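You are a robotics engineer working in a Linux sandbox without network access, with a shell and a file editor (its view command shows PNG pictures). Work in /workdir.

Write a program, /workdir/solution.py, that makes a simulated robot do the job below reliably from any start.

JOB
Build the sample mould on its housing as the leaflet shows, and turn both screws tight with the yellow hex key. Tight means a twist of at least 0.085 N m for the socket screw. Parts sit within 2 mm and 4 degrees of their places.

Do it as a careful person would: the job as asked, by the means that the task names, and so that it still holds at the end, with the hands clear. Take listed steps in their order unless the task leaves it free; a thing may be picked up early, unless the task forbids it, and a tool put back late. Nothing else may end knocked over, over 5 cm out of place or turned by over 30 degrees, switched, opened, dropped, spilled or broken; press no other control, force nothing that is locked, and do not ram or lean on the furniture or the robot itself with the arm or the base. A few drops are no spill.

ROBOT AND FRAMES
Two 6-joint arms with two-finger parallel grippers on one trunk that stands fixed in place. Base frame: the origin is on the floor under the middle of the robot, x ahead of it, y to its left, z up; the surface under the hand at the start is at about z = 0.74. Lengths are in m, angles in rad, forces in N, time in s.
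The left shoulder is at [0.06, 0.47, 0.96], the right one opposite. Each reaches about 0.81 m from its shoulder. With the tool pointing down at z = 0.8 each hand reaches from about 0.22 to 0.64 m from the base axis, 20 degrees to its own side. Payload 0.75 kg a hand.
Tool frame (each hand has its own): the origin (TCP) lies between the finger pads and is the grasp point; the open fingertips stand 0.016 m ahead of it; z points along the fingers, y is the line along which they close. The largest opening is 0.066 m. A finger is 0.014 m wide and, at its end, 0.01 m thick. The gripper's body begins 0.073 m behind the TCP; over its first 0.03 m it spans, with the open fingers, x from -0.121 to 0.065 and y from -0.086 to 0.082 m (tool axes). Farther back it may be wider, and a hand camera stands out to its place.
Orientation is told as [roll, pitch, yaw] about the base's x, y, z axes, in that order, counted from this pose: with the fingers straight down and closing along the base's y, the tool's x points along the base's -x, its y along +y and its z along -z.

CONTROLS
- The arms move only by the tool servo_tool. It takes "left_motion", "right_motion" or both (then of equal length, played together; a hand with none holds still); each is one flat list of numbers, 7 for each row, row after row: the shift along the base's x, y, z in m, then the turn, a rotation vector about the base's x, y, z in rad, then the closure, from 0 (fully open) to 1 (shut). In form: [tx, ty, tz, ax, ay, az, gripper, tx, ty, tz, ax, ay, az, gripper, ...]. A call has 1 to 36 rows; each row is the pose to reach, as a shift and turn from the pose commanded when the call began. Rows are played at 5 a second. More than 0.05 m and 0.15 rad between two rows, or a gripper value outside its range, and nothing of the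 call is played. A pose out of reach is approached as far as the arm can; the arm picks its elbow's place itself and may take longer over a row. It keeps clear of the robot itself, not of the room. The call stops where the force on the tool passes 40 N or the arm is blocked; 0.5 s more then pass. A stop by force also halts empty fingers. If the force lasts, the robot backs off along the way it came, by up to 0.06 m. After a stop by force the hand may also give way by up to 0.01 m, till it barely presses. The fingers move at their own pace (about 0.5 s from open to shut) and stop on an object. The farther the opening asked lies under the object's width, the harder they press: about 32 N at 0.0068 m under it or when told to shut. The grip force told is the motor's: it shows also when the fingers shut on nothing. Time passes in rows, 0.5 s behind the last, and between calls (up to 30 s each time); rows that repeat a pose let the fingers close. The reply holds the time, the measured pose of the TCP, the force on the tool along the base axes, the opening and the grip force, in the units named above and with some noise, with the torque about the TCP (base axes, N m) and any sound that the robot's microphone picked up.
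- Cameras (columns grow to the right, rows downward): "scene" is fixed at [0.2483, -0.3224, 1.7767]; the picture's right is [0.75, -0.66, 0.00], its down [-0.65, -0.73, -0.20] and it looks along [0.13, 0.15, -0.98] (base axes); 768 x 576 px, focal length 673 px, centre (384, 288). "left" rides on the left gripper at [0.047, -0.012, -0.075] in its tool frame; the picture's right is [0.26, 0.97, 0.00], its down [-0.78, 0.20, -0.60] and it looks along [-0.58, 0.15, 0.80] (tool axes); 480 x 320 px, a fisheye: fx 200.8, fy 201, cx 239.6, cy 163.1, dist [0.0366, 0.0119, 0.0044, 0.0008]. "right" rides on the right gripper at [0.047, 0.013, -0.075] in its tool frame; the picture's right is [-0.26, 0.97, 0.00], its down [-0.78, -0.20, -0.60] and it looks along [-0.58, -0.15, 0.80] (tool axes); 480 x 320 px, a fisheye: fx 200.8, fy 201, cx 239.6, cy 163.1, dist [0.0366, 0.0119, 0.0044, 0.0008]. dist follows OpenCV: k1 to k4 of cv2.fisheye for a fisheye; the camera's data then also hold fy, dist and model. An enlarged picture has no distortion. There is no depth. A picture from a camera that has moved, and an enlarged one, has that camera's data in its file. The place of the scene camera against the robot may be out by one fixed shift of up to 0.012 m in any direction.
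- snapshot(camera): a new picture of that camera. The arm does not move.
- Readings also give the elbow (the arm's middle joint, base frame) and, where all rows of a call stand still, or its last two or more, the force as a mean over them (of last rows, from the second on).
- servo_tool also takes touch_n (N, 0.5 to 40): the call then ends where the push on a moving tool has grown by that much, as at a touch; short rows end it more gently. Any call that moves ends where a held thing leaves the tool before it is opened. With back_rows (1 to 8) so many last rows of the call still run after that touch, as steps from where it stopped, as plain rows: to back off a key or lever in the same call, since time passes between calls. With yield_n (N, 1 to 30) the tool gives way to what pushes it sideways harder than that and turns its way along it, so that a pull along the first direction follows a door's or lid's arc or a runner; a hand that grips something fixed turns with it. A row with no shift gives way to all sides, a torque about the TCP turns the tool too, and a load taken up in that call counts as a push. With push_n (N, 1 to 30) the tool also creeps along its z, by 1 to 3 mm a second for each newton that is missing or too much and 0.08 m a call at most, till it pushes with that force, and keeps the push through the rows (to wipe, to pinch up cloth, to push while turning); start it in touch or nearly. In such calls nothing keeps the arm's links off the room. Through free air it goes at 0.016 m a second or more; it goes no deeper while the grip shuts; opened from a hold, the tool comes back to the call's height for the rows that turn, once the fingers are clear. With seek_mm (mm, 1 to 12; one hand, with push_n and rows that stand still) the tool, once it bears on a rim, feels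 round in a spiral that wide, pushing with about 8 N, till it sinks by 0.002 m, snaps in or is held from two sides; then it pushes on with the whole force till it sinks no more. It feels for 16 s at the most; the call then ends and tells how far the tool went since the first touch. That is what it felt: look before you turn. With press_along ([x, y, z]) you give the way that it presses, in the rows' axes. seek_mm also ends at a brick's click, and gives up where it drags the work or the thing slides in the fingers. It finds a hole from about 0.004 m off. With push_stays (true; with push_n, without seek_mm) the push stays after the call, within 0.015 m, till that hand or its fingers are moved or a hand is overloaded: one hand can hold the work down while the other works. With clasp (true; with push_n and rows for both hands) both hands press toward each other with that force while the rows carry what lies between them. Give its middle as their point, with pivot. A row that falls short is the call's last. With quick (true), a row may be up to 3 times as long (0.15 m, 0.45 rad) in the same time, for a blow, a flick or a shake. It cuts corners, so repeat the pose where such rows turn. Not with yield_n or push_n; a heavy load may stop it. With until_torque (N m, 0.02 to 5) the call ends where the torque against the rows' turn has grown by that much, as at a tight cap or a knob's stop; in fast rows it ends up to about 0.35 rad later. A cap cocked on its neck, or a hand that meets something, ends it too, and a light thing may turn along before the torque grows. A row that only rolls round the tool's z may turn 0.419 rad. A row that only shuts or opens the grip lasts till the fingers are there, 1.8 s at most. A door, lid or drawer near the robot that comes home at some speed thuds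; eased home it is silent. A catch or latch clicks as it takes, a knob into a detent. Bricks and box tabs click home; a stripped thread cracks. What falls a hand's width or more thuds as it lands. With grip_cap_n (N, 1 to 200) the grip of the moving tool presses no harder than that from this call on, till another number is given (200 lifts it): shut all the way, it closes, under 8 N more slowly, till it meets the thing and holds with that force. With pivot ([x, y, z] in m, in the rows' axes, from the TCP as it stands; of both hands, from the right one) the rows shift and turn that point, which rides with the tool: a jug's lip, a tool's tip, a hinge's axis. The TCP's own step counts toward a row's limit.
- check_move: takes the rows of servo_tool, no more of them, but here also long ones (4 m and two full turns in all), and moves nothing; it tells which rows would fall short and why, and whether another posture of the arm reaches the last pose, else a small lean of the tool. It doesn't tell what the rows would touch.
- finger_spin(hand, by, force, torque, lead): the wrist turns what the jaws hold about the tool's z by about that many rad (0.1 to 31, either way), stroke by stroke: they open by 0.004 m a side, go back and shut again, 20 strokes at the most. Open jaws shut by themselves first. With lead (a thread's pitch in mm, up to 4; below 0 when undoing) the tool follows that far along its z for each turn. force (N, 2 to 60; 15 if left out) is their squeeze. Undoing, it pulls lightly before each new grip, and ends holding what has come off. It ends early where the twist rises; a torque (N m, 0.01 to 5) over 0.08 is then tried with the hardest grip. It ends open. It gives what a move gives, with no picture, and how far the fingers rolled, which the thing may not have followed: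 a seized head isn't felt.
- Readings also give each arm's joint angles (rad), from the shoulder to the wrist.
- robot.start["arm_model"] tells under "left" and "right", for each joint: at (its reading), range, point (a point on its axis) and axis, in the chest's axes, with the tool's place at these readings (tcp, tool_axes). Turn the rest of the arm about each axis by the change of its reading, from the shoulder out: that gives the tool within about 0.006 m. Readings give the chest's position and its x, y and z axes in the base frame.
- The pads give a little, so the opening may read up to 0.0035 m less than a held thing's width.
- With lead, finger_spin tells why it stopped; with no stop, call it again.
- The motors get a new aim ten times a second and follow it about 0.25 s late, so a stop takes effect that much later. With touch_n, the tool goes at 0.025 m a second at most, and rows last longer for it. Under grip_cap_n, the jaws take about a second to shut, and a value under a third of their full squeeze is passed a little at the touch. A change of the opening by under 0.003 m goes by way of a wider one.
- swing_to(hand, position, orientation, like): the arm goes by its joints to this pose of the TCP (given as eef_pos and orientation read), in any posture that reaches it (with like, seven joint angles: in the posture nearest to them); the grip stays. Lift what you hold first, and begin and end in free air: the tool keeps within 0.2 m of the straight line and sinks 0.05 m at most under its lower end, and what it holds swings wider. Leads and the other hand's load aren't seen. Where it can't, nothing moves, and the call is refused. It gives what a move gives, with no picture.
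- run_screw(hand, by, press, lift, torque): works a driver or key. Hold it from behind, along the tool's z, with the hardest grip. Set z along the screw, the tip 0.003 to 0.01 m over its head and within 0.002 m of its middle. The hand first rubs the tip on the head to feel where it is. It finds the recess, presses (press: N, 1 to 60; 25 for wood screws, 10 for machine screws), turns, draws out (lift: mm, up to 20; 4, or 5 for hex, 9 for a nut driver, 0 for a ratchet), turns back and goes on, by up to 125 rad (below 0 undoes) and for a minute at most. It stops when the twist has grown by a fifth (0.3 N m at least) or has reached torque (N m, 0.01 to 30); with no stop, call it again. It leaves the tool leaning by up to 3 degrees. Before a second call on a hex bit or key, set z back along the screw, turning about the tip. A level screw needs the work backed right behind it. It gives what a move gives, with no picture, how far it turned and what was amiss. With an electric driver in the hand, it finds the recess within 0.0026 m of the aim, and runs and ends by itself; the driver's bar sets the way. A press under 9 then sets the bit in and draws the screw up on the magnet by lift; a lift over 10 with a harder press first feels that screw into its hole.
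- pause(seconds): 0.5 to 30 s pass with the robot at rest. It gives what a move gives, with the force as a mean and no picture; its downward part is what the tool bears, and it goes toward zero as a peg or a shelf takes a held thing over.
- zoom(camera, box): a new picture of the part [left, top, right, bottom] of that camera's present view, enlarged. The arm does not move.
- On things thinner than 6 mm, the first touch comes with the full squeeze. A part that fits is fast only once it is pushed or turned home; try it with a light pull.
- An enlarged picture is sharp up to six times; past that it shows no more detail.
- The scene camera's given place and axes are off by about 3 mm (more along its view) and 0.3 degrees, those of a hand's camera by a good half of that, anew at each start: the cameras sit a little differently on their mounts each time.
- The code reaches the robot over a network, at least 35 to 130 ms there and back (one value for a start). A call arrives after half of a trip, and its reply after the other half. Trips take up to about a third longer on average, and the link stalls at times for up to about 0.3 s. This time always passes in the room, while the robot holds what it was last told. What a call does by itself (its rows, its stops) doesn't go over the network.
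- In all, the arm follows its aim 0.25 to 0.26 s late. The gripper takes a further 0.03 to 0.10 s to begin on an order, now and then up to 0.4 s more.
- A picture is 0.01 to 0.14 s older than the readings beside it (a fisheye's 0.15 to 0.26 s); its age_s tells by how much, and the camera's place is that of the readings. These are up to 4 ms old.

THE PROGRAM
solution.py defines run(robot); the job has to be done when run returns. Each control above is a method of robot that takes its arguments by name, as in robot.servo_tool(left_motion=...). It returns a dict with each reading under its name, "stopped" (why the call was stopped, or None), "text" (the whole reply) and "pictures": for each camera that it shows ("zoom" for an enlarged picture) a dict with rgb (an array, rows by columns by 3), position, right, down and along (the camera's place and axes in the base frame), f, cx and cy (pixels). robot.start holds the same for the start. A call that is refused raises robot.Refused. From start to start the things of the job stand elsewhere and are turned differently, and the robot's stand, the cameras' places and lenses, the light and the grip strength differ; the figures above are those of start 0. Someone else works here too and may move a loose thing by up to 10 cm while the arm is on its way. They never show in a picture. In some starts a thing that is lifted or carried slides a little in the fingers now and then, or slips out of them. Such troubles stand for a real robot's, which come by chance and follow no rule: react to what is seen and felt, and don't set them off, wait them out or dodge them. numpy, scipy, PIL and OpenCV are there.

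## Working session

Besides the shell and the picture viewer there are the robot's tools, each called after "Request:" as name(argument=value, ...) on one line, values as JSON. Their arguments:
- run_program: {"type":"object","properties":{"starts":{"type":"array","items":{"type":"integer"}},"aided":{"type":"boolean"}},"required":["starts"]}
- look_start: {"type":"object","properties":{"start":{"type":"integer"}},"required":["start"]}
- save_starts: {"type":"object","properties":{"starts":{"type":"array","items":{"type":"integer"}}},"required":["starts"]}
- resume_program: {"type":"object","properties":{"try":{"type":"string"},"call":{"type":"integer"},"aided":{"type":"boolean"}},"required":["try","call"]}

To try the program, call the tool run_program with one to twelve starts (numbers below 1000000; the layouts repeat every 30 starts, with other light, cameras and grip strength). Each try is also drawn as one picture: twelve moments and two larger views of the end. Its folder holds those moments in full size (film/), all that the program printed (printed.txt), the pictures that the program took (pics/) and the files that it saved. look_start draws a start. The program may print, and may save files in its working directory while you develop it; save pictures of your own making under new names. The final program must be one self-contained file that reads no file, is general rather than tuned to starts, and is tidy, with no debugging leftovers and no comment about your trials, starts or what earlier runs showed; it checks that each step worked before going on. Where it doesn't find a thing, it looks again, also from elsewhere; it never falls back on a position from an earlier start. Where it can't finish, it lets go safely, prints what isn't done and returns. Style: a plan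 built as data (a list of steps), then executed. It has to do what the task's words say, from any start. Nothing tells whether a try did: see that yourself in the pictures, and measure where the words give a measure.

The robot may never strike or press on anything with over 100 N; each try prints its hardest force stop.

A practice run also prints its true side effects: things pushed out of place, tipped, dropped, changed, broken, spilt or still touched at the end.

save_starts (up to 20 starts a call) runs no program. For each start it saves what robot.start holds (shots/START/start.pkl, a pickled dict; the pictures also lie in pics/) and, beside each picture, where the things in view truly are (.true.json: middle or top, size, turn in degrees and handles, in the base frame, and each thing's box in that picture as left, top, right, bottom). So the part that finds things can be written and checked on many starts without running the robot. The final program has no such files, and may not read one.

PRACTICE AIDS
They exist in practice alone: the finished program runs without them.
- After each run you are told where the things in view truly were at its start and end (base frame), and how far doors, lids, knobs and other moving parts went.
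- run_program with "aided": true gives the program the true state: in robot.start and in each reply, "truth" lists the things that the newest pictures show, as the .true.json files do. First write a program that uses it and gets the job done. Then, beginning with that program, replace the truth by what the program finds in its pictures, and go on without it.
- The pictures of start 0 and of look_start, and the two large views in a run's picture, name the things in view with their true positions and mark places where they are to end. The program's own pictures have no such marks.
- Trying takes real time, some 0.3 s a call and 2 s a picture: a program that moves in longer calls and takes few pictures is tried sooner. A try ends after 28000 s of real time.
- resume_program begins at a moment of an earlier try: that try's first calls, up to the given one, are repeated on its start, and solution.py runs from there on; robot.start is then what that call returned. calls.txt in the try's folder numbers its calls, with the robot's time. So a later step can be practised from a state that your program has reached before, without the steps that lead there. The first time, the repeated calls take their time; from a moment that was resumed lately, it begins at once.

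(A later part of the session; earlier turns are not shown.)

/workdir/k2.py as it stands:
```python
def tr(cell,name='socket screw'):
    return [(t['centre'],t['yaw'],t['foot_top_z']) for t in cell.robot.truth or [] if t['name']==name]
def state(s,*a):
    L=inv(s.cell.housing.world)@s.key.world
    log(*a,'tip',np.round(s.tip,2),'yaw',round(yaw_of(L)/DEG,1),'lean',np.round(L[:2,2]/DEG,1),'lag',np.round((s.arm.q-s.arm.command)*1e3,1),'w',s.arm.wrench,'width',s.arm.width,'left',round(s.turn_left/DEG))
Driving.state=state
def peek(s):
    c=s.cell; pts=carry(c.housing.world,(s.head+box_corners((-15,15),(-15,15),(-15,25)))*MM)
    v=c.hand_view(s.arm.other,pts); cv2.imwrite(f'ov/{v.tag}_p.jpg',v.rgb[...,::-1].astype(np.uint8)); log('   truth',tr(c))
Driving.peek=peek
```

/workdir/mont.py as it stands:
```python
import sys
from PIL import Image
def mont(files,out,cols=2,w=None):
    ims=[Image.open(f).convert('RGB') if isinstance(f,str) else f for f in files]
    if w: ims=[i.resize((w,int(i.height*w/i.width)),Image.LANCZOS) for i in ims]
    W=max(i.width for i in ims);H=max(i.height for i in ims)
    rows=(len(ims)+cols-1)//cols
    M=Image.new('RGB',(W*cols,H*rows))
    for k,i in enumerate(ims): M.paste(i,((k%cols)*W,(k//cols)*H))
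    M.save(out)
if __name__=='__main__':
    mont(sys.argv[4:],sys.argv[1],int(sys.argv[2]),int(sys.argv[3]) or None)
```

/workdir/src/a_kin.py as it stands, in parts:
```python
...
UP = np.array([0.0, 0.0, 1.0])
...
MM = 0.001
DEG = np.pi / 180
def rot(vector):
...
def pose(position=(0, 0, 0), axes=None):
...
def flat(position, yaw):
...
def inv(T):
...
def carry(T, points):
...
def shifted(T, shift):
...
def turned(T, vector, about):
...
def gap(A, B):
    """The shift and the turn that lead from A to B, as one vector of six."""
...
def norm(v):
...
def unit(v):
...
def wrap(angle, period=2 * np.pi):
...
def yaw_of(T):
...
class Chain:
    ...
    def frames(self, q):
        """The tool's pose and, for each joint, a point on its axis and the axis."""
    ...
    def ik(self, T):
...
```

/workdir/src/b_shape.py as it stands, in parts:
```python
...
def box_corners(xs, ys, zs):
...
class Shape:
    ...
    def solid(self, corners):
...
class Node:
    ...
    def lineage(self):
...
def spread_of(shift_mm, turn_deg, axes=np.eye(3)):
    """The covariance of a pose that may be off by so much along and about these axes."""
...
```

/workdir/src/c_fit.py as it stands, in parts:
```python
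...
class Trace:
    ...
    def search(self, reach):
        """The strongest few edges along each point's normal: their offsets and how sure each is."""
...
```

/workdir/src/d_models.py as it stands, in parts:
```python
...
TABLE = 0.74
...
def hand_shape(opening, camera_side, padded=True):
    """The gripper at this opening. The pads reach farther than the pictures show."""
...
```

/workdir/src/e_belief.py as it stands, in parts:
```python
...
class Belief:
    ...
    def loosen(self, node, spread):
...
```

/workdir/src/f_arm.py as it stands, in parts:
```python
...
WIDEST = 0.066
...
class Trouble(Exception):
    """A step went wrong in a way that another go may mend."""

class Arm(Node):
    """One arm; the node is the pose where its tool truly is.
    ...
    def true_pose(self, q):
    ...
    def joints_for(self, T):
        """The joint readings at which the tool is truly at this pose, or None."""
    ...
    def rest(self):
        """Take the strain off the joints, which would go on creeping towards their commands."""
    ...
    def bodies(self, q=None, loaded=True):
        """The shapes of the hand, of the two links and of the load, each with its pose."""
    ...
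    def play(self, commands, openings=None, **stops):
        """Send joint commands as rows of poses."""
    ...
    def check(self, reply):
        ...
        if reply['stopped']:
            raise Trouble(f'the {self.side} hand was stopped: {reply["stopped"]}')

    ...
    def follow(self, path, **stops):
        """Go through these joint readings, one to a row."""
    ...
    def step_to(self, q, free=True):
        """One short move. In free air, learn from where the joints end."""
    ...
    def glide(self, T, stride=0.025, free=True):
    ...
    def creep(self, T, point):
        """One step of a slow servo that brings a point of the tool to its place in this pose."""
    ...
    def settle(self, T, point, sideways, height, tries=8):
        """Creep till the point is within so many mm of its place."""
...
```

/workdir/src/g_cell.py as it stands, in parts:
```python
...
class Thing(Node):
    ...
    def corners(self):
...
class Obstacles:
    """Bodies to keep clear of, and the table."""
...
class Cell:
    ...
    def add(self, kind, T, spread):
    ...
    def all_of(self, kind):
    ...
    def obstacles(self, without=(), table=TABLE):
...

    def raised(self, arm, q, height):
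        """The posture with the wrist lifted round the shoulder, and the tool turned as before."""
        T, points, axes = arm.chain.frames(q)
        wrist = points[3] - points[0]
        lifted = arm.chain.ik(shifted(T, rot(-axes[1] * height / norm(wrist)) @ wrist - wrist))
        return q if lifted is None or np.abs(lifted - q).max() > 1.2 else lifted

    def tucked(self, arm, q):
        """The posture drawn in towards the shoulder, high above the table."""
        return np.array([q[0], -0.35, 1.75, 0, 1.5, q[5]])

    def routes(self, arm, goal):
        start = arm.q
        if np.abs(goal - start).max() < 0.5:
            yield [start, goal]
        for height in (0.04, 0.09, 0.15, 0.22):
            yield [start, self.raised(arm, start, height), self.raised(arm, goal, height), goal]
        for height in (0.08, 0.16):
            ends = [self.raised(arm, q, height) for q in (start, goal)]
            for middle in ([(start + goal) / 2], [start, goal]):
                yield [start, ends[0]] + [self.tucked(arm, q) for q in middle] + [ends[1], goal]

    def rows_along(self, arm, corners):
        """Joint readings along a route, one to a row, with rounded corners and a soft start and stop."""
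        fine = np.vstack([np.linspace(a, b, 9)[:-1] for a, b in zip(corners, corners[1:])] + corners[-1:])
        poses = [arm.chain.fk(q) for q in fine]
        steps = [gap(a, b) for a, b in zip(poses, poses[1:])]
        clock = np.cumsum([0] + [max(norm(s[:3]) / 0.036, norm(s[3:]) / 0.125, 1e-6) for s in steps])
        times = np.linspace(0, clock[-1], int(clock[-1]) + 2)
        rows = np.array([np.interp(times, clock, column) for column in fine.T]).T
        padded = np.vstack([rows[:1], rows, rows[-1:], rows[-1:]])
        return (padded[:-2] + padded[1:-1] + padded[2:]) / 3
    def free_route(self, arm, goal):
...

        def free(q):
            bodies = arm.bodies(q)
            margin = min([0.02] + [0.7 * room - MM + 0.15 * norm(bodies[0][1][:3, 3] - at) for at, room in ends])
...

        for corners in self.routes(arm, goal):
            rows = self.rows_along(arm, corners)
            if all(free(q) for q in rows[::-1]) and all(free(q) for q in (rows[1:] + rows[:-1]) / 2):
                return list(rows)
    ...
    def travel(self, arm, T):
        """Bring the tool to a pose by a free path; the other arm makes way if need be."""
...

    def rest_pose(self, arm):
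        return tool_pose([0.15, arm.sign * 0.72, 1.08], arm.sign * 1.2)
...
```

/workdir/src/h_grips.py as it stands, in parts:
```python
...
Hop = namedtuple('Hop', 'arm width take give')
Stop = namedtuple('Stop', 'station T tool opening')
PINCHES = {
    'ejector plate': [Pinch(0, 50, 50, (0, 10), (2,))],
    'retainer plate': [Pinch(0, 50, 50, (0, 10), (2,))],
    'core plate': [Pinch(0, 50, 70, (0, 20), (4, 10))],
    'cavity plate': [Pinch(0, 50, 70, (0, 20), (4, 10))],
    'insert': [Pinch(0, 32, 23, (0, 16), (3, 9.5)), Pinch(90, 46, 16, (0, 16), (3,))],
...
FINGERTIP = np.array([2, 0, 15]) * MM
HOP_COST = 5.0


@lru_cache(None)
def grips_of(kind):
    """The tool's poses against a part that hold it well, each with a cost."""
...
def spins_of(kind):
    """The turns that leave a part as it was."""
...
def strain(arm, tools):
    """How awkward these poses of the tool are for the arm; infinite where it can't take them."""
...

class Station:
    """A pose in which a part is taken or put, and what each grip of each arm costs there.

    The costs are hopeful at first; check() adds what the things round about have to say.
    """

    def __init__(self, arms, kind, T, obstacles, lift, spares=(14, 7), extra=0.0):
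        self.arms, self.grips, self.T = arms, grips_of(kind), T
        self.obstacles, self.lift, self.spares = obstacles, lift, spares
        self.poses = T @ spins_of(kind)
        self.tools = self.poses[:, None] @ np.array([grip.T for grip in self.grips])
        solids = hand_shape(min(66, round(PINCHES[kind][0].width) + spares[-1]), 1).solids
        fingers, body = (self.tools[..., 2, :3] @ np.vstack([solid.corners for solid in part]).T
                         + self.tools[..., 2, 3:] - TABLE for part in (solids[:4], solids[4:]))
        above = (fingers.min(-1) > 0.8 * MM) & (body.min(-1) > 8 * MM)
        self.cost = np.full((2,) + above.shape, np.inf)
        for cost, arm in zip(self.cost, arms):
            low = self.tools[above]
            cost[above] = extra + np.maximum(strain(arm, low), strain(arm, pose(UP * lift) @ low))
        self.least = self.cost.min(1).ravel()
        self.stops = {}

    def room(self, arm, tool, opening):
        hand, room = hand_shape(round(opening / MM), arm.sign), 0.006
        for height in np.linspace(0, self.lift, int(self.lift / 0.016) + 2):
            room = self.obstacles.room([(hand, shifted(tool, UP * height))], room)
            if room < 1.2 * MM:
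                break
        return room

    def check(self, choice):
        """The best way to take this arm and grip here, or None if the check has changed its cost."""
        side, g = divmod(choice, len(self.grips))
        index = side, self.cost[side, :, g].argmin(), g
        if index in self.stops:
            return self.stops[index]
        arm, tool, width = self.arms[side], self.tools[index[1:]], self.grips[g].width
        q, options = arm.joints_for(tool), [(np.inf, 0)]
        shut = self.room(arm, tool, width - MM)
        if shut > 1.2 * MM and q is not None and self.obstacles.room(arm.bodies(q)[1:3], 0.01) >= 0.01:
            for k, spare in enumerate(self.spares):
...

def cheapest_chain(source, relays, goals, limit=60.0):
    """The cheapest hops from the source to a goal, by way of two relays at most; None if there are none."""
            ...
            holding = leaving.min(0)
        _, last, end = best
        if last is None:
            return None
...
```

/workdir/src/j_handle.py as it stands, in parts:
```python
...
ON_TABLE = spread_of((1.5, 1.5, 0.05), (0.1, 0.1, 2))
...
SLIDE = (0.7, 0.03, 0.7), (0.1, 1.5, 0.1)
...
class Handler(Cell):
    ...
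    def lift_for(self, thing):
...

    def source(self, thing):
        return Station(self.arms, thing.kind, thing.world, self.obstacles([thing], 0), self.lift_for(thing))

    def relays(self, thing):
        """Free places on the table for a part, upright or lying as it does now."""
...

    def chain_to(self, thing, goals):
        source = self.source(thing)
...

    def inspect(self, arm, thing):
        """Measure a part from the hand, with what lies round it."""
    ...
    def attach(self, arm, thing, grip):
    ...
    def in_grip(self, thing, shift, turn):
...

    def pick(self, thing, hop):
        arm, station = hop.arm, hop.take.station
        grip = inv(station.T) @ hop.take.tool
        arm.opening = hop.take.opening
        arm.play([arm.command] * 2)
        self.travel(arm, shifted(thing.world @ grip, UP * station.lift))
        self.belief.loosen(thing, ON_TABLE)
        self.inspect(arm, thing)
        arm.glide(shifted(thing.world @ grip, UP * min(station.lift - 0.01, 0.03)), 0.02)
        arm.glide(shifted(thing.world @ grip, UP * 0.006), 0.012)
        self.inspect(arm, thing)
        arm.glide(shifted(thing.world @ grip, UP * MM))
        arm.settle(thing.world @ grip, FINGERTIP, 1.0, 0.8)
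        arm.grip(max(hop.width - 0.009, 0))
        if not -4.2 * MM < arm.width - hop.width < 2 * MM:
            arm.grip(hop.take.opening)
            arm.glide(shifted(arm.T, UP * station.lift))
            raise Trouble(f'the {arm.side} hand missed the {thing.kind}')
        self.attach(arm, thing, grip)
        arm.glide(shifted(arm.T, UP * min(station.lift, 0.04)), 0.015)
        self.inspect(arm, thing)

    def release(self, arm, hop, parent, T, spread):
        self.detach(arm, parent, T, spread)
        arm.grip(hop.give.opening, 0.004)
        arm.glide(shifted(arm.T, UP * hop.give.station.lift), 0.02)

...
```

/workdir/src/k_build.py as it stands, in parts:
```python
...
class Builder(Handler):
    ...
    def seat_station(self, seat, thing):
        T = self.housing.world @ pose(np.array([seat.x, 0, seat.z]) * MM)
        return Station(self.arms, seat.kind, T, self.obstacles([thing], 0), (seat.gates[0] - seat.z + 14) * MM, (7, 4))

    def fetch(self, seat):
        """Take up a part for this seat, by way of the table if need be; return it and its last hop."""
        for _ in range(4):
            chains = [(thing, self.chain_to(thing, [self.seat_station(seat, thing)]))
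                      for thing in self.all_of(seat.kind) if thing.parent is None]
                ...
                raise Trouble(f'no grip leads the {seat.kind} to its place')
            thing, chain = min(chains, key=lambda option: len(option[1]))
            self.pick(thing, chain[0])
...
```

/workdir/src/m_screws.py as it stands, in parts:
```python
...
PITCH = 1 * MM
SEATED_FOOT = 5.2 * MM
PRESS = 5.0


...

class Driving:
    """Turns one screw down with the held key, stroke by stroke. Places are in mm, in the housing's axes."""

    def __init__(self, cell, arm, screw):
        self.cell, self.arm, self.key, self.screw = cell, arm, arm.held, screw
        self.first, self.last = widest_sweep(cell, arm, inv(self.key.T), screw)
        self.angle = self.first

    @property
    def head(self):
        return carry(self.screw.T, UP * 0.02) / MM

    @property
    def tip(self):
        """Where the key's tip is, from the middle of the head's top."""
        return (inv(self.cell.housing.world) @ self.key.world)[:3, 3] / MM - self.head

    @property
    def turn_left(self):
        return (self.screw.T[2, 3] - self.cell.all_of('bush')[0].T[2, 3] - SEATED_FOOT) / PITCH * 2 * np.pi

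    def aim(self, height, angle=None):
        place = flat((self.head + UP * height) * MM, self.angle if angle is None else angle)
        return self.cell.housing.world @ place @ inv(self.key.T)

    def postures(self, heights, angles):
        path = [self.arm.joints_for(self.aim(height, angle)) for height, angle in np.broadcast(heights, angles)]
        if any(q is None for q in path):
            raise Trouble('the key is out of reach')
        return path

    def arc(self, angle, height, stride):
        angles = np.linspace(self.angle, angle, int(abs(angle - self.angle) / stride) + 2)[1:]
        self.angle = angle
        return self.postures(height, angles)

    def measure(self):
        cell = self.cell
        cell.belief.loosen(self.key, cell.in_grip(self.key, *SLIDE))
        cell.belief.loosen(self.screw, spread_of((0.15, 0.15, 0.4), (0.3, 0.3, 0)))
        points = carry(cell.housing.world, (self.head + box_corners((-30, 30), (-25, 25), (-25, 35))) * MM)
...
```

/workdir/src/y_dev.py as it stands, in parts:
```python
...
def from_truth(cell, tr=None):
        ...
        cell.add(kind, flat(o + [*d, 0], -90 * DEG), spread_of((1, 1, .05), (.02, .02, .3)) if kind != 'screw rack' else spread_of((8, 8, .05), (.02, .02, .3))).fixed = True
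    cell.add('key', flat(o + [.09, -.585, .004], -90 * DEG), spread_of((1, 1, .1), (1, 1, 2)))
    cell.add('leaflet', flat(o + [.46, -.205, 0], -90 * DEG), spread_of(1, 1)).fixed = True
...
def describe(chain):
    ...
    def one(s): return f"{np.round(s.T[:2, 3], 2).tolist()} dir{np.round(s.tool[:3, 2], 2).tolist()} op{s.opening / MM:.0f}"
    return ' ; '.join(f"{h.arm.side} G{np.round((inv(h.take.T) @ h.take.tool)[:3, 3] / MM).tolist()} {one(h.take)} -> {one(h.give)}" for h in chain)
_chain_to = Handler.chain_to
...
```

```bash
cd /workdir; cat > kl2.py <<'EOF'
import sys,re
lo=int(sys.argv[2]); hi=int(sys.argv[3]) if len(sys.argv)>3 else 1e9
for l in open(f'/workdir/runs/{sys.argv[1]}/log.txt'):
    m=re.match(r'\[(\d+) (\d+)s\] (.*)',l)
    if not m or not lo<=int(m[1])<=hi or ' fit ' in l: continue
    t=m[3]; f=lambda k:[float(x) for x in re.findall(r'-?\d+\.?\d*',re.search(k+r' \[(.*?)\]',t)[1])]
    if ' tip ' in t:
        tip,lag,w=f('tip'),f('lag'),f(' w')
        print(m[1],t.split(' tip')[0],f"r{(tip[0]**2+tip[1]**2)**.5:.1f} z{tip[2]:.1f}",'yaw',re.search(r'yaw (\S+)',t)[1],f'lag6 {lag[5]:.0f} tz {w[5]} w',re.search(r'width (\S+)',t)[1],'left',t.split('left')[1].strip())
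    elif 'truth' in t: print('     ',re.findall(r'\], (-?\d+)\.0, \[(\S+),',t))
    else: print(m[1],t[:150])
EOF
python3 kl2.py 025_start3 452
```

```text
452 step r0.7 z-0.7 yaw -111.1 lag6 -4 tz 0.0 w 0.0146 left 80
453 step r0.5 z-0.8 yaw -115.0 lag6 -2 tz 0.02 w 0.0146 left 76
454 step r0.8 z-0.6 yaw -118.8 lag6 -7 tz 0.06 w 0.0146 left 72
455 step r0.4 z-0.9 yaw -123.1 lag6 -4 tz 0.03 w 0.0146 left 68
456 step r0.7 z-0.4 yaw -126.7 lag6 -8 tz 0.07 w 0.0146 left 64
457 step r0.7 z-0.6 yaw -130.9 lag6 -8 tz 0.06 w 0.0146 left 60
458 step r0.6 z-0.6 yaw -134.5 lag6 -12 tz 0.06 w 0.0146 left 56
459 step r0.1 z-1.0 yaw -139.2 lag6 -2 tz 0.01 w 0.0146 left 52
460 step r0.5 z0.9 yaw -143.0 lag6 -3 tz 0.02 w 0.0146 left 48
461 step r0.2 z-0.8 yaw -147.0 lag6 -8 tz 0.06 w 0.0146 left 44
462 step r1.2 z0.8 yaw -150.9 lag6 -4 tz 0.01 w 0.0146 left 40
463 step r0.2 z-0.7 yaw -154.8 lag6 -9 tz 0.02 w 0.0146 left 36
464 step r0.4 z-0.7 yaw -159.0 lag6 -0 tz 0.02 w 0.0146 left 32
465 step r0.3 z-0.9 yaw -163.2 lag6 -5 tz 0.03 w 0.0146 left 28
466 step r0.1 z-0.9 yaw -166.8 lag6 -6 tz -0.01 w 0.0146 left 24
467 step r0.1 z-0.8 yaw -170.8 lag6 -10 tz 0.04 w 0.0146 left 20
468 step r0.1 z-0.6 yaw -174.7 lag6 -6 tz -0.01 w 0.0146 left 16
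469 step r0.1 z-0.8 yaw -179.2 lag6 -1 tz -0.01 w 0.0146 left 12
470 step r0.3 z-0.4 yaw 177.0 lag6 -0 tz 0.04 w 0.0146 left 8
471 step r0.6 z-0.5 yaw 173.0 lag6 -6 tz 0.06 w 0.0146 left 4
472 step r0.1 z-0.9 yaw 169.2 lag6 -5 tz 0.01 w 0.0146 left 0
473 step r0.1 z-0.8 yaw 164.8 lag6 -1 tz 0.03 w 0.0146 left 0
474 step r0.2 z-0.8 yaw 161.0 lag6 -1 tz 0.03 w 0.0146 left 0
475 step r0.2 z-0.9 yaw 157.1 lag6 -6 tz 0.07 w 0.0146 left 0
476 step r0.1 z-0.9 yaw 153.4 lag6 -12 tz 0.05 w 0.0146 left 0
477 step r0.1 z-0.8 yaw 148.8 lag6 2 tz -0.01 w 0.0146 left 0
478 step r1.1 z0.6 yaw 144.8 lag6 -1 tz 0.03 w 0.0146 left 0
479 step r0.1 z-0.8 yaw 141.1 lag6 -5 tz 0.01 w 0.0146 left 0
480 step r0.4 z-0.2 yaw 136.7 lag6 1 tz 0.04 w 0.0146 left 0
481 step r0.3 z-0.4 yaw 133.3 lag6 -8 tz 0.03 w 0.0146 left 0
482 step r0.3 z-3.4 yaw 128.8 lag6 -2 tz 0.08 w 0.0146 left 0
483 step r0.2 z-1.9 yaw 125.0 lag6 -2 tz 0.05 w 0.0146 left 0
484 step r0.1 z-3.6 yaw 121.0 lag6 -5 tz 0.05 w 0.0146 left 0
485 step r0.3 z-3.2 yaw 117.1 lag6 -3 tz 0.09 w 0.0146 left 0
486 step r0.2 z-3.6 yaw 113.4 lag6 -13 tz 0.13 w 0.0146 left 0
487 step r0.1 z-3.6 yaw 109.5 lag6 -11 tz 0.12 w 0.0146 left 0
488 step r0.0 z-3.6 yaw 105.2 lag6 -6 tz 0.21 w 0.0146 left 0
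489 step r0.1 z-3.4 yaw 101.5 lag6 -12 tz 0.26 w 0.0146 left 0
490 step r0.4 z-3.5 yaw 97.8 lag6 -19 tz 0.23 w 0.0146 left 0
      [('-2', '0.834'), ('-45', '0.82')]
492 step r0.3 z-3.6 yaw 94.2 lag6 -25 tz 0.34 w 0.0146 left 0
      [('-2', '0.834'), ('-48', '0.82')]
494 step r0.2 z-3.4 yaw 90.1 lag6 -24 tz 0.37 w 0.0146 left 0
      [('-2', '0.834'), ('-53', '0.82')]
496 step r0.4 z-3.4 yaw 86.2 lag6 -28 tz 0.39 w 0.0146 left 0
      [('-2', '0.834'), ('-56', '0.82')]
498 step r0.5 z-3.2 yaw 82.8 lag6 -36 tz 0.44 w 0.0147 left 0
      [('-2', '0.834'), ('-60', '0.82')]
500 step r0.6 z-3.3 yaw 78.7 lag6 -33 tz 0.5 w 0.0147 left 0
      [('-2', '0.834'), ('-63', '0.82')]
502 step r0.5 z-3.3 yaw 75.0 lag6 -39 tz 0.56 w 0.0147 left 0
      [('-2', '0.834'), ('-67', '0.82')]
504 step r0.6 z-3.1 yaw 70.8 lag6 -37 tz 0.53 w 0.0147 left 0
      [('-2', '0.834'), ('-71', '0.82')]
506 step r1.1 z-3.4 yaw 67.0 lag6 -37 tz 0.6 w 0.0151 left 0
      [('-2', '0.834'), ('-74', '0.82')]
508 step r0.8 z-3.2 yaw 63.1 lag6 -45 tz 0.67 w 0.0151 left 0
      [('-2', '0.834'), ('-78', '0.82')]
510 step r1.4 z-3.7 yaw 59.4 lag6 -46 tz 0.73 w 0.0152 left 0
      [('-2', '0.834'), ('-81', '0.82')]
512 step r1.5 z-3.5 yaw 55.8 lag6 -54 tz 0.82 w 0.0152 left 0
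      [('-2', '0.834'), ('-84', '0.82')]
514 step r1.9 z-3.6 yaw 51.9 lag6 -53 tz 0.79 w 0.0154 left 0
      [('-2', '0.834'), ('-88', '0.82')]
516 step r1.4 z-3.3 yaw 47.6 lag6 -50 tz 0.81 w 0.0155 left 0
      [('-2', '0.834'), ('-90', '0.82')]
518 step r1.1 z-3.5 yaw 44.2 lag6 -60 tz 0.85 w 0.0165 left 0
      [('-2', '0.834'), ('-91', '0.82')]
520 step r1.0 z-3.6 yaw 40.0 lag6 -56 tz 0.87 w 0.0167 left 0
      [('-2', '0.834'), ('-94', '0.82')]
522 step r1.0 z-3.6 yaw 36.2 lag6 -60 tz 0.95 w 0.0169 left 0
      [('-2', '0.834'), ('-96', '0.82')]
524 step r0.8 z-3.9 yaw 32.3 lag6 -60 tz 0.88 w 0.0175 left 0
      [('-2', '0.834'), ('-99', '0.82')]
526 step r0.9 z-3.6 yaw 28.5 lag6 -65 tz 0.99 w 0.0177 left 0
      [('-2', '0.834'), ('-102', '0.82')]
528 step r0.6 z-4.0 yaw 24.6 lag6 -65 tz 0.96 w 0.0184 left 0
      [('-2', '0.834'), ('-104', '0.82')]
530 step r0.8 z-3.6 yaw 20.7 lag6 -69 tz 1.02 w 0.0186 left 0
      [('-2', '0.834'), ('-106', '0.82')]
532 step r0.8 z-4.0 yaw 16.7 lag6 -67 tz 1.06 w 0.0192 left 0
      [('-2', '0.834'), ('-109', '0.82')]
534 step r0.7 z-3.8 yaw 13.3 lag6 -80 tz 1.14 w 0.0193 left 0
      [('-2', '0.834'), ('-112', '0.82')]
536 step r0.6 z-4.0 yaw 9.1 lag6 -75 tz 1.08 w 0.0198 left 0
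      [('-2', '0.834'), ('-115', '0.82')]
      [('-2', '0.834'), ('-115', '0.82')]
```

```bash
cd /workdir; ls runs; grep -l "no free path" runs/*/log.txt; cat t4.py | head -40; cat dev.py
```

```text
002_start0
003_start0
004_start0
005_start0
006_start0
006_start30
006_start60
007_start0
007_start5
007_start60
008_start0
009_start0
009_start3
010_start0
011_start0
012_start0
013_start3
013_start33
014_start3
015_start3
016_start3
016_start33
017_start33
017_start63
018_start63
018_start93
019_start63
020_start0
020_start14
020_start3
021_start3
022_start3
023_start3
024_start3
025_start3
runs/017_start33/log.txt
from dev import *
import os; os.chdir('/tmp'); exec(open('/workdir/src/y_dev.py').read()); os.chdir('/workdir')
log=print
class Fake:
    def __init__(s,n):
        s.start=pickle.load(open(f'shots/{n}/start.pkl','rb')); s.Refused=Exception
        tr={}
        for f in glob.glob(f'shots/{n}/pics/*.true.json'):
            d=json.load(open(f)); d=d if isinstance(d,list) else d.get('things',d)
            for t in d: tr[(t['name'],tuple(t['centre']))]=t
        s.start['truth']=list(tr.values())
if __name__=='__main__':
  for n in map(int,sys.argv[1:]):
    print('=== start',n)
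    cell=Builder(Fake(n)); from_truth(cell)
    for seat in SEATS:
        th=[t for t in cell.all_of(seat.kind) if t.parent is None]
        if not th: continue
        cell.chain_to(th[0],[cell.seat_station(seat,th[0])])
        th[0].parent=cell.housing; th[0].T=pose(np.array([seat.x,0,seat.z])*MM)
import pickle, sys, json, time, glob
from PIL import Image
from mont import mont
for _f in sorted(glob.glob('/workdir/src/[a-w]_*.py')): exec(compile(open(_f).read(),_f,'exec'))
np.set_printoptions(precision=4,suppress=True,linewidth=170)
def overlay(view,things,blockers=(),scale=2,crop=None):
    im=cv2.resize(view.rgb.astype(np.uint8),None,fx=scale,fy=scale,interpolation=cv2.INTER_CUBIC)
    for t in things:
        tr=Trace(view,t,list(things)+list(blockers),[],3)
        for p in tr.pixels: cv2.circle(im,tuple(np.round(((p+0.5)*scale-0.5)*16).astype(int).tolist()),12,(255,0,255),-1,cv2.LINE_AA,4)
    return Image.fromarray(im)
def mmdeg(g): return np.round(np.r_[g[:3]/MM,g[3:]/DEG],2)
def plot(series,w=700,h=170,title=''):
    im=np.full((h,w,3),255,np.uint8); cols=[(0,0,220),(220,0,0),(0,150,0),(200,130,0),(150,0,150),(0,150,150)]
    lo=min(np.nanmin(s) for s in series); hi=max(np.nanmax(s) for s in series); hi=max(hi,lo+1e-6)
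    st=10**np.floor(np.log10((hi-lo)/2)); st*=1 if (hi-lo)/st<8 else 2 if (hi-lo)/st<15 else 5
    Y=lambda v:(h-6-(v-lo)/(hi-lo)*(h-12))
    for g in np.arange(np.ceil(lo/st)*st,hi,st):
        cv2.line(im,(0,int(Y(g))),(w,int(Y(g))),(215,215,215)); cv2.putText(im,f'{g:g}'[:6],(0,int(Y(g))),0,.35,(0,0,0))
    for s,c in zip(series,cols):
        P=np.c_[30+np.arange(len(s))*(w-35)/max(1,len(s)-1),Y(np.asarray(s,float))]
        cv2.polylines(im,[(P*16).astype(np.int32)],False,c,1,cv2.LINE_AA,4)
    cv2.putText(im,title,(40,12),0,.45,(0,0,0)); return Image.fromarray(im)
```

```bash
cd /workdir; tail -8 runs/017_start33/log.txt | cut -c1-260; ls runs/017_start33/*.pkl
```

```text
[253 282s]   lower 20.8 [-0.48 -0.27 -0.    0.54 -0.42  0.19] [-1.2 -0.9  7. ]
[254 283s]   lower 20.8 [-0.48 -0.27 -0.    0.54 -0.42  0.19] [-1.8 -0.5  7.3]
[257 286s] grip right 13.0 -> 12.6 [ 0.1 -0.2  0.3 -0.   0.  -0. ]
[264 289s] fit ['0262_r', '0263_s', '0264_l'] Q=0.75 cpu=1.1 housing:0.71/1701 ejector:0.80/778 pin:0.81/234 | 
[264 289s] CHECKPOINT 2 264
[264 289s] ##### pin
[264 289s] chain pin cpu=2.6 right G[3.0, 0.0, 63.0] [0.33, -0.03] dir[-0.09, 0.15, -0.98] op20 -> [0.5, -0.21] dir[0.0, -0.17, -0.98] op13
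[266 302s] TROUBLE the right hand has no free path
runs/017_start33/ck_0.pkl
runs/017_start33/ck_1.pkl
runs/017_start33/ck_2.pkl
```

```bash
cd /workdir; cat > t6.py <<'EOF'
from t4 import *
F=Fake(3); cell,_=restore('/workdir/runs/017_start33/ck_2.pkl',F)
L,R=cell.arms
for a in cell.arms: a.press=0; a.restless=False
seat=SEATS[2]; thing=[t for t in cell.all_of('pin') if t.parent is None][0]
ch=cell.chain_to(thing,[cell.seat_station(seat,thing)]); hop=ch[0]
T=shifted(hop.take.tool,UP*hop.take.station.lift); goal=R.joints_for(T); print(R.q,goal,L.q,L.T[:3,3])
def why(arm,goal):
  ob,pa=cell.obstacles(),Obstacles(arm.other.bodies(),0)
  print('ends',ob.room(arm.bodies(),.02),ob.room(arm.bodies(goal),.02),pa.room(arm.bodies(),.06),pa.room(arm.bodies(goal),.06))
  for c in cell.routes(arm,goal):
    rows=cell.rows_along(arm,c); print([ (round(ob.room(arm.bodies(q),.02)/MM),round(pa.room(arm.bodies(q),.06)/MM)) for q in rows][:22])
why(R,goal); print(cell.free_route(L,L.joints_for(cell.rest_pose(L))) is None)
L.q=L.joints_for(cell.rest_pose(L)); why(R,goal)
EOF
OMP_NUM_THREADS=1 python3 t6.py 2>&1 | sed 's/, /,/g' | cut -c1-220
```

```text
chain pin cpu=2.3 right G[3.0,0.0,63.0] [0.33,-0.03] dir[-0.09,0.15,-0.98] op20 -> [0.5,-0.21] dir[0.0,-0.17,-0.98] op13
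[ 0.5093  0.6776  1.3552  0.1936  1.0116 -1.1791] [0.9477 0.5916 1.3726 0.2101 1.0866 1.8838] [ 1.1524  0.4932  1.2874 -0.1367  1.0996  0.5227] [ 0.3037 -0.0105  0.9414]
ends 0.002742678074020375 0.02 0.06 -0.021659646101950827
[(3,60),(2,60),(9,60),(8,60),(9,60),(11,59),(16,58),(20,57),(20,55),(20,52),(20,46),(20,38),(20,28),(20,18),(20,12),(20,5),(20,-2),(20,-8),(20,-15),(20,-23),(20,-31),(20,-27)]
[(3,60),(11,60),(20,60),(20,60),(20,59),(20,51),(20,47),(20,42),(20,36),(20,28),(20,23),(20,14),(20,9),(20,7),(20,3),(20,-1),(20,-4),(20,-4),(20,-8),(20,-14),(20,-21),(20,-21)]
[(3,60),(11,60),(20,60),(20,60),(20,60),(20,60),(20,56),(20,41),(20,37),(20,33),(20,28),(20,19),(20,12),(20,3),(20,-4),(20,-10),(20,-15),(20,-18),(20,-18),(20,-19),(20,-20),(20,-20)]
[(3,60),(11,60),(20,60),(20,60),(20,53),(20,47),(20,56),(20,54),(20,57),(20,58),(20,44),(20,36),(20,31),(20,29),(20,25),(20,21),(20,16),(20,18),(20,18),(20,20),(20,20),(20,20)]
[(3,60),(12,60),(20,60),(20,60),(20,56),(20,50),(20,50),(20,55),(20,60),(20,60),(20,60),(20,60),(20,60),(20,60),(20,60),(20,60),(20,44),(20,31),(20,18),(20,2),(20,-15),(20,-21)]
[(3,60),(12,60),(20,60),(20,57),(20,51),(20,45),(20,45),(20,60),(20,60),(20,60),(20,60),(20,60),(20,60),(20,60),(20,60),(20,60),(20,60),(20,60),(20,60),(20,60),(20,60),(20,60)]
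[(3,60),(11,60),(20,60),(20,60),(20,56),(20,51),(20,53),(20,58),(20,60),(20,60),(20,60),(20,60),(20,60),(20,60),(20,60),(20,60),(20,60),(20,60),(20,60),(20,57),(20,46),(20,38)]
[(3,60),(11,60),(20,60),(20,60),(20,53),(20,48),(20,52),(20,53),(20,60),(20,60),(20,60),(20,60),(20,60),(20,60),(20,60),(20,60),(20,60),(20,60),(20,60),(20,60),(20,60),(20,60)]
False
ends 0.002742678074020375 0.02 0.06 0.06
[(3,60),(2,60),(9,60),(8,60),(9,60),(11,60),(16,60),(20,60),(20,60),(20,60),(20,60),(20,60),(20,60),(20,60),(20,60),(20,60),(20,60),(20,60),(20,60),(20,60),(20,60),(20,60)]
[(3,60),(11,60),(20,60),(20,60),(20,60),(20,60),(20,60),(20,60),(20,60),(20,60),(20,60),(20,60),(20,60),(20,60),(20,60),(20,60),(20,60),(20,60),(20,60),(20,60),(20,60),(20,60)]
[(3,60),(11,60),(20,60),(20,60),(20,60),(20,60),(20,60),(20,60),(20,60),(20,60),(20,60),(20,60),(20,60),(20,60),(20,60),(20,60),(20,60),(20,60),(20,60),(20,60),(20,60),(20,60)]
[(3,60),(11,60),(20,60),(20,60),(20,60),(20,60),(20,60),(20,60),(20,60),(20,60),(20,60),(20,60),(20,60),(20,60),(20,60),(20,60),(20,60),(20,60),(20,60),(20,60),(20,60),(20,60)]
[(3,60),(12,60),(20,60),(20,60),(20,60),(20,60),(20,60),(20,60),(20,60),(20,60),(20,60),(20,60),(20,60),(20,60),(20,60),(20,60),(20,60),(20,60),(20,60),(20,60),(20,60),(20,60)]
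[(3,60),(12,60),(20,60),(20,60),(20,60),(20,60),(20,60),(20,60),(20,60),(20,60),(20,60),(20,60),(20,60),(20,60),(20,60),(20,60),(20,60),(20,60),(20,60),(20,60),(20,60),(20,60)]
[(3,60),(11,60),(20,60),(20,60),(20,60),(20,60),(20,60),(20,60),(20,60),(20,60),(20,60),(20,60),(20,60),(20,60),(20,60),(20,60),(20,60),(20,60),(20,60),(20,60),(20,60),(20,60)]
[(3,60),(11,60),(20,60),(20,60),(20,60),(20,60),(20,60),(20,60),(20,60),(20,60),(20,60),(20,60),(20,60),(20,60),(20,60),(20,60),(20,60),(20,60),(20,60),(20,60),(20,60),(20,60)]
```

```bash
cd /workdir; python3 - <<'EOF'
import re
p='src/g_cell.py'; s=open(p).read()
old=s[s.index("    def raised(self"):s.index("    def rows_along")]
new='''    def raised(self, arm, q, height):
        """The posture with the tool lifted: straight up or, near the end of its reach, round the shoulder."""
        T, points, axes = arm.chain.frames(q)
        wrist = points[3] - points[0]
        far = norm(wrist + UP * height) > max(norm(wrist), 0.6)
        lifted = arm.chain.ik(shifted(T, rot(-axes[1] * height / norm(wrist)) @ wrist - wrist if far else UP * height))
        return q if lifted is None or np.abs(lifted - q).max() > 1.2 else lifted

    def routes(self, arm, goal):
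        """Ways to a posture, by their corners: direct, over the top, drawn in, and at last by random ones."""
        start, random = arm.q, np.random.default_rng(0)

        def by_way_of(height, middle):
            up, down = ([q] + [self.raised(arm, q, h) for h in sorted({0.04, height})] for q in (start, goal))
            return up + middle + down[::-1]

        def tucked(q):
            return np.array([q[0], -0.35, 1.75, 0, 1.5, q[5]])

        if np.abs(goal - start).max() < 0.5:
            yield [start, goal]
        for height in (0.04, 0.09, 0.15, 0.22):
            yield by_way_of(height, [])
        for height, middle in product((0.08, 0.16), ([(start + goal) / 2], [start, goal])):
            yield by_way_of(height, [tucked(q) for q in middle])
        for _ in range(25):
            q = tucked((start + goal) / 2) + random.normal(size=6) * [0.4, 0.3, 0.25, 0.4, 0.3, 0.8]
            if arm.chain.room(q) > 0.1 and q[4] > 0.3:
                yield by_way_of(random.uniform(0.05, 0.2), [q])

'''
s=s.replace(old,new)
s=s.replace('''        def free(q):
            bodies = arm.bodies(q)''','''        def free(q):
            bodies = arm.bodies(q)''')
s=s.replace('''        for corners in self.routes(arm, goal):
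            rows = self.rows_along(arm, corners)
''','''        for corners in self.routes(arm, goal) if free(goal) else ():
            rows = self.rows_along(arm, corners)
''')
s=s.replace('''    def rest_pose(self, arm):''','''    def open_hand(self, arm, opening):
        """Raise the empty hand till its fingers have room to move, and set them."""
        obstacles, hand = self.obstacles(), hand_shape(round(WIDEST / MM), arm.sign)
        postures = [self.raised(arm, arm.q, height) for height in np.arange(0, 0.16, 0.02)]
        count = np.argmax([obstacles.room([(hand, arm.true_pose(q))], 0.008) >= 0.008 for q in postures])
        if count:
            arm.follow(postures[1:count + 1] + postures[count:count + 1])
        arm.play([arm.command] * 2, [opening] * 2)

    def rest_pose(self, arm):''')
open(p,'w').write(s)

p='src/f_arm.py'; s=open(p).read()
s=s.replace('''class Arm(Node):''','''class Stopped(Trouble):
    """The robot ended a move early."""


class Arm(Node):''')
s=s.replace("raise Trouble(f'the {self.side} hand was stopped:","raise Stopped(f'the {self.side} hand was stopped:")
open(p,'w').write(s)
EOF
grep -n "GIVE\|def play" src/f_arm.py
```

```text
11:GIVE = np.array([9, 4.6, 4, 12.5, 11.3, 50]) * 1e-3
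108:        middle = SAG * lever + GIVE * outer * load
112:    def play(self, commands, openings=None, **stops):
```

```bash
cd /workdir; python3 - <<'EOF'
p='src/h_grips.py'; s=open(p).read()
old=s[s.index("class Station:"):s.index("def cheapest_chain")]
new='''class Station:
    """A pose in which a part is taken or put, and what each grip of each arm costs there.

    The costs are hopeful at first; check() adds what the things round about have to say. A part may
    lie askew till the fingers have turned it, and may have to slide along the table before it is lifted.
    """

    def __init__(self, arms, kind, T, obstacles, lift, spares=(14, 7), extra=0.0, lifted=True, askew=None, slide=0 * UP):
        self.arms, self.grips, self.T = arms, grips_of(kind), T
        self.obstacles, self.lift, self.spares, self.askew, self.slide = obstacles, lift, spares, askew, slide
        self.poses = T @ spins_of(kind)
        self.tools = self.poses[:, None] @ np.array([grip.T for grip in self.grips])
        solids = hand_shape(min(66, round(PINCHES[kind][0].width) + spares[-1]), 1).solids
        fingers, body = (self.tools[..., 2, :3] @ np.vstack([solid.corners for solid in part]).T
                         + self.tools[..., 2, 3:] - TABLE for part in (solids[:4], solids[4:]))
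        above = (fingers.min(-1) > 0.8 * MM) & (body.min(-1) > 8 * MM)
        self.cost = np.full((2,) + above.shape, np.inf)
        for cost, arm in zip(self.cost, arms):
            low = self.tools[above]
            out = np.linalg.norm((low[:, :3, 3] + slide - arm.chain.shoulder)[:, :2], axis=1)
            heavy = np.where(lifted & (kind in HEAVY) & (out > HEAVY_REACH), np.inf, 0)
            cost[above] = extra + heavy + np.maximum(strain(arm, low), strain(arm, pose(UP * lift) @ low))
        self.least = self.cost.min(1).ravel()
        self.stops = {}

    def room(self, arm, tool, opening, slide):
        hand, room = hand_shape(round(opening / MM), arm.sign), 0.006
        for begin, way in ((0 * UP, slide), (slide, UP * self.lift)):
            for share in np.linspace(0, 1, int(norm(way) / 0.016) + 2) if way.any() else ():
                room = self.obstacles.room([(hand, shifted(tool, begin + share * way))], room)
                if room < 1.2 * MM:
                    return room
        return room

    def check(self, choice):
        """The best way to take this arm and grip here, or None if the check has changed its cost."""
        side, g = divmod(choice, len(self.grips))
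        index = side, self.cost[side, :, g].argmin(), g
        if index in self.stops:
            return self.stops[index]
        arm, tool, width = self.arms[side], self.tools[index[1:]], self.grips[g].width
        q, options = arm.joints_for(tool), [(np.inf, 0)]
        shut = self.room(arm, tool, width - MM, self.slide)
        if shut > 1.2 * MM and q is not None and self.obstacles.room(arm.bodies(q)[1:3], 0.01) >= 0.01:
            for k, spare in enumerate(self.spares):
                opening = min(WIDEST, width + spare * MM)
                room = min(shut, self.room(arm, tool, opening, 0 * UP))
                if self.askew:
                    room = self.askew.room([(hand_shape(round(opening / MM), arm.sign), tool)], room)
                options.append((1.5 * k + ((0.006 - room) / 0.003) ** 2 if room > 1.2 * MM else np.inf, opening))
        cost, opening = min(options)
        self.cost[index] += cost
        self.least = self.cost.min(1).ravel()
        self.stops[index] = Stop(self, self.poses[index[1]], tool, opening)
        return None

    def stop_for(self, choice):
        """The checked way to take this arm and grip here, or None if there is none."""
        stop = None
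        while stop is None and np.isfinite(self.least[choice]):
            stop = self.check(choice)
        return stop


'''
s=s.replace(old,new)
s=s.replace("HOP_COST = 5.0","HOP_COST = 5.0\nHEAVY = ('core plate', 'cavity plate')\nHEAVY_REACH = 0.635")
s=s.replace('''        _, last, end = best
''','''        _, last, end = best
''')
open(p,'w').write(s)

p='src/j_handle.py'; s=open(p).read()
old=s[s.index("    def source(self"):s.index("    def relays(self")]
new='''    def way_in(self, thing, T, obstacles):
        """The shortest free slide along the table to where an arm can lift a heavy part, if it needs one."""
        out = min(((thing.middle - arm.chain.shoulder) * [1, 1, 0] for arm in self.arms), key=norm)
        if thing.kind not in HEAVY or norm(out) < HEAVY_REACH - 0.03:
            return []
        room = 0.8 * obstacles.room([(thing.shape, T)], 0.01)
        for length, turn in product(np.arange(0.02, 0.13, 0.02), (0, 25, -25, 50, -50)):
            slide = -length * rot(UP * turn * DEG) @ unit(out)
            if norm(out + slide) < HEAVY_REACH - 0.02 and room <= obstacles.room(
                    [(thing.shape, shifted(T, share * slide)) for share in np.linspace(0.125, 1, 8)], 0.01):
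                return [slide]
        return []

    def sources(self, thing):
        """The ways to take a part: as it lies or, at the end of the reach, turned or drawn nearer first."""
        obstacles = self.obstacles([thing], 0)
        for skew in (0, 11, -11, 20, -20) if 'plate' in thing.kind else (0,):
            T = turned(thing.world, UP * skew * DEG, thing.middle)
            if skew and obstacles.room([(thing.shape, T)], 0.004) < 0.004:
                continue
            manner = dict(spares=(16,), askew=Obstacles([(thing.shape, thing.world)], 0)) if skew else {}
            for slide in [0 * UP] + self.way_in(thing, T, obstacles):
                yield Station(self.arms, thing.kind, T, obstacles, self.lift_for(thing), slide=slide, **manner)

'''
s=s.replace(old,new)
old=s[s.index("    def chain_to(self"):s.index("    def inspect(self")]
new='''    def chain_to(self, thing, goal):
        relays = None
        for source in self.sources(thing):
            if np.isfinite(source.least).any():
                chain = cheapest_chain(source, [], [goal], 17.0)
                if not chain:
                    relays = relays or self.relays(thing)
                    chain = cheapest_chain(source, relays, [goal])
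                if chain:
                    return chain
        return None

    def loose(self):
        return [thing for thing in self.things if thing.parent is None and not thing.fixed]

    def neighbours(self, thing, within):
        """The loose parts near this one, the nearest first."""
        body = Obstacles([(thing.shape, thing.world)], 0)
        rooms = {t: body.room([(t.shape, t.world)], within) for t in self.loose() if t is not thing}
        return sorted((t for t in rooms if rooms[t] < within), key=rooms.get)

    def burdens(self, thing):
        return [t for t in self.neighbours(thing, 3 * MM)
                if t.corners[:, 2].min() > thing.corners[:, 2].min() + 4 * MM and t.kind != 'pin']

    def make_way(self, thing):
        """Move a part that lies on this one or hems it in."""
        for other in self.burdens(thing) or self.neighbours(thing, 0.07):
            places = [place for place in self.relays(other) if norm(place.T[:3, 3] - thing.middle) > 0.15]
            for source in self.sources(other) if places and not self.burdens(other) else ():
                chain = cheapest_chain(source, [], places)
                if chain:
                    self.pick(other, chain[0])
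                    return self.put(other, chain[0])
        raise Trouble(f'no grip leads the {thing.kind} to its place')

'''
s=s.replace(old,new)
old=s[s.index("    def pick(self"):s.index("    def release(self")]
new='''    def pick(self, thing, hop):
        arm, station = hop.arm, hop.take.station
        approach, grip = inv(thing.world) @ hop.take.tool, inv(station.T) @ hop.take.tool
        self.open_hand(arm, hop.take.opening)
        self.travel(arm, shifted(thing.world @ approach, UP * station.lift))
        self.belief.loosen(thing, ON_TABLE)
        self.inspect(arm, thing)
        arm.glide(shifted(thing.world @ approach, UP * min(station.lift - 0.01, 0.03)), 0.02)
        arm.glide(shifted(thing.world @ approach, UP * 0.006), 0.012)
        self.inspect(arm, thing)
        arm.glide(shifted(thing.world @ approach, UP * MM))
        arm.settle(thing.world @ approach, FINGERTIP, 1.0, 0.8)
        arm.grip(max(hop.width - 0.009, 0), 0.003 if station.askew else 0.008)
        if not -4.2 * MM < arm.width - hop.width < 2 * MM:
            arm.grip(hop.take.opening)
            arm.glide(shifted(arm.T, UP * station.lift))
            raise Trouble(f'the {arm.side} hand missed the {thing.kind}')
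        thing.T = thing.T @ approach @ inv(grip)
        self.attach(arm, thing, grip)
        if station.askew or station.slide.any():
            arm.glide(shifted(arm.T, station.slide + UP * MM), 0.01, free=False)
            self.belief.loosen(thing, self.in_grip(thing, (3, 0, 2), (0, 2, 0)))
        arm.glide(shifted(arm.T, UP * min(station.lift, 0.04)), 0.015)
        self.inspect(arm, thing)

'''
s=s.replace(old,new)
open(p,'w').write(s)

p='src/k_build.py'; s=open(p).read()
s=s.replace("""        return Station(self.arms, seat.kind, T, self.obstacles([thing], 0), (seat.gates[0] - seat.z + 14) * MM, (7, 4))""",
"""        lift = (seat.gates[0] - seat.z + 14) * MM
        return Station(self.arms, seat.kind, T, self.obstacles([thing], 0), lift, (7, 4), lifted=False)""")
old=s[s.index("        for _ in range(4):\n            chains"):s.index("            thing, chain = min(chains")]
new='''        for _ in range(7):
            things = [thing for thing in self.loose() if thing.kind == seat.kind]
            if not things:
                raise Trouble(f'no {seat.kind} is to be seen')
            chains = [(thing, self.chain_to(thing, self.seat_station(seat, thing)))
                      for thing in things if not self.burdens(thing)]
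            chains = [(thing, chain) for thing, chain in chains if chain]
            if not chains:
                self.make_way(things[0])
                continue
'''
s=s.replace(old,new)
open(p,'w').write(s)

p='src/m_screws.py'; s=open(p).read()
s=s[:s.index("class Driving:")]+'''class Driving:
    """Turns one screw down with the held key, stroke by stroke. Places are in mm, in the housing's axes."""

    def __init__(self, cell, arm, screw):
        self.cell, self.arm, self.key, self.screw = cell, arm, arm.held, screw
        self.first, self.last = widest_sweep(cell, arm, inv(self.key.T), screw)
        self.angle, self.held_at = self.first, self.key.T

    @property
    def head(self):
        return carry(self.screw.T, UP * 0.02) / MM

    @property
    def tip(self):
        """Where the key's tip is, from the middle of the head's top."""
        return (inv(self.cell.housing.world) @ self.key.world)[:3, 3] / MM - self.head

    @property
    def turns_left(self):
        return (self.screw.T[2, 3] - self.cell.all_of('bush')[0].T[2, 3] - SEATED_FOOT) / PITCH

    def aim(self, height, angle=None):
        place = flat((self.head + UP * height) * MM, self.angle if angle is None else angle)
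        return self.cell.housing.world @ place @ inv(self.key.T)

    def postures(self, heights, angles):
        path = [self.arm.joints_for(self.aim(height, angle)) for height, angle in np.broadcast(heights, angles)]
        if any(q is None for q in path):
            raise Trouble('the screw is out of reach')
        return path

    def sweep(self, angle, height, stride, **stops):
        angles = np.linspace(self.angle, angle, int(abs(angle - self.angle) / stride) + 2)
        try:
            self.arm.follow(self.postures(height, angles[1:]), **stops)
        finally:
            roll = np.array(self.postures(height, angles))
            near = angles[np.abs(roll - self.arm.q).sum(1).argmin()]
            self.angle = near + wrap(yaw_of(inv(self.cell.housing.world) @ self.key.world) - near)

    def measure(self):
        cell = self.cell
        cell.belief.loosen(self.key, cell.in_grip(self.key, *SLIDE))
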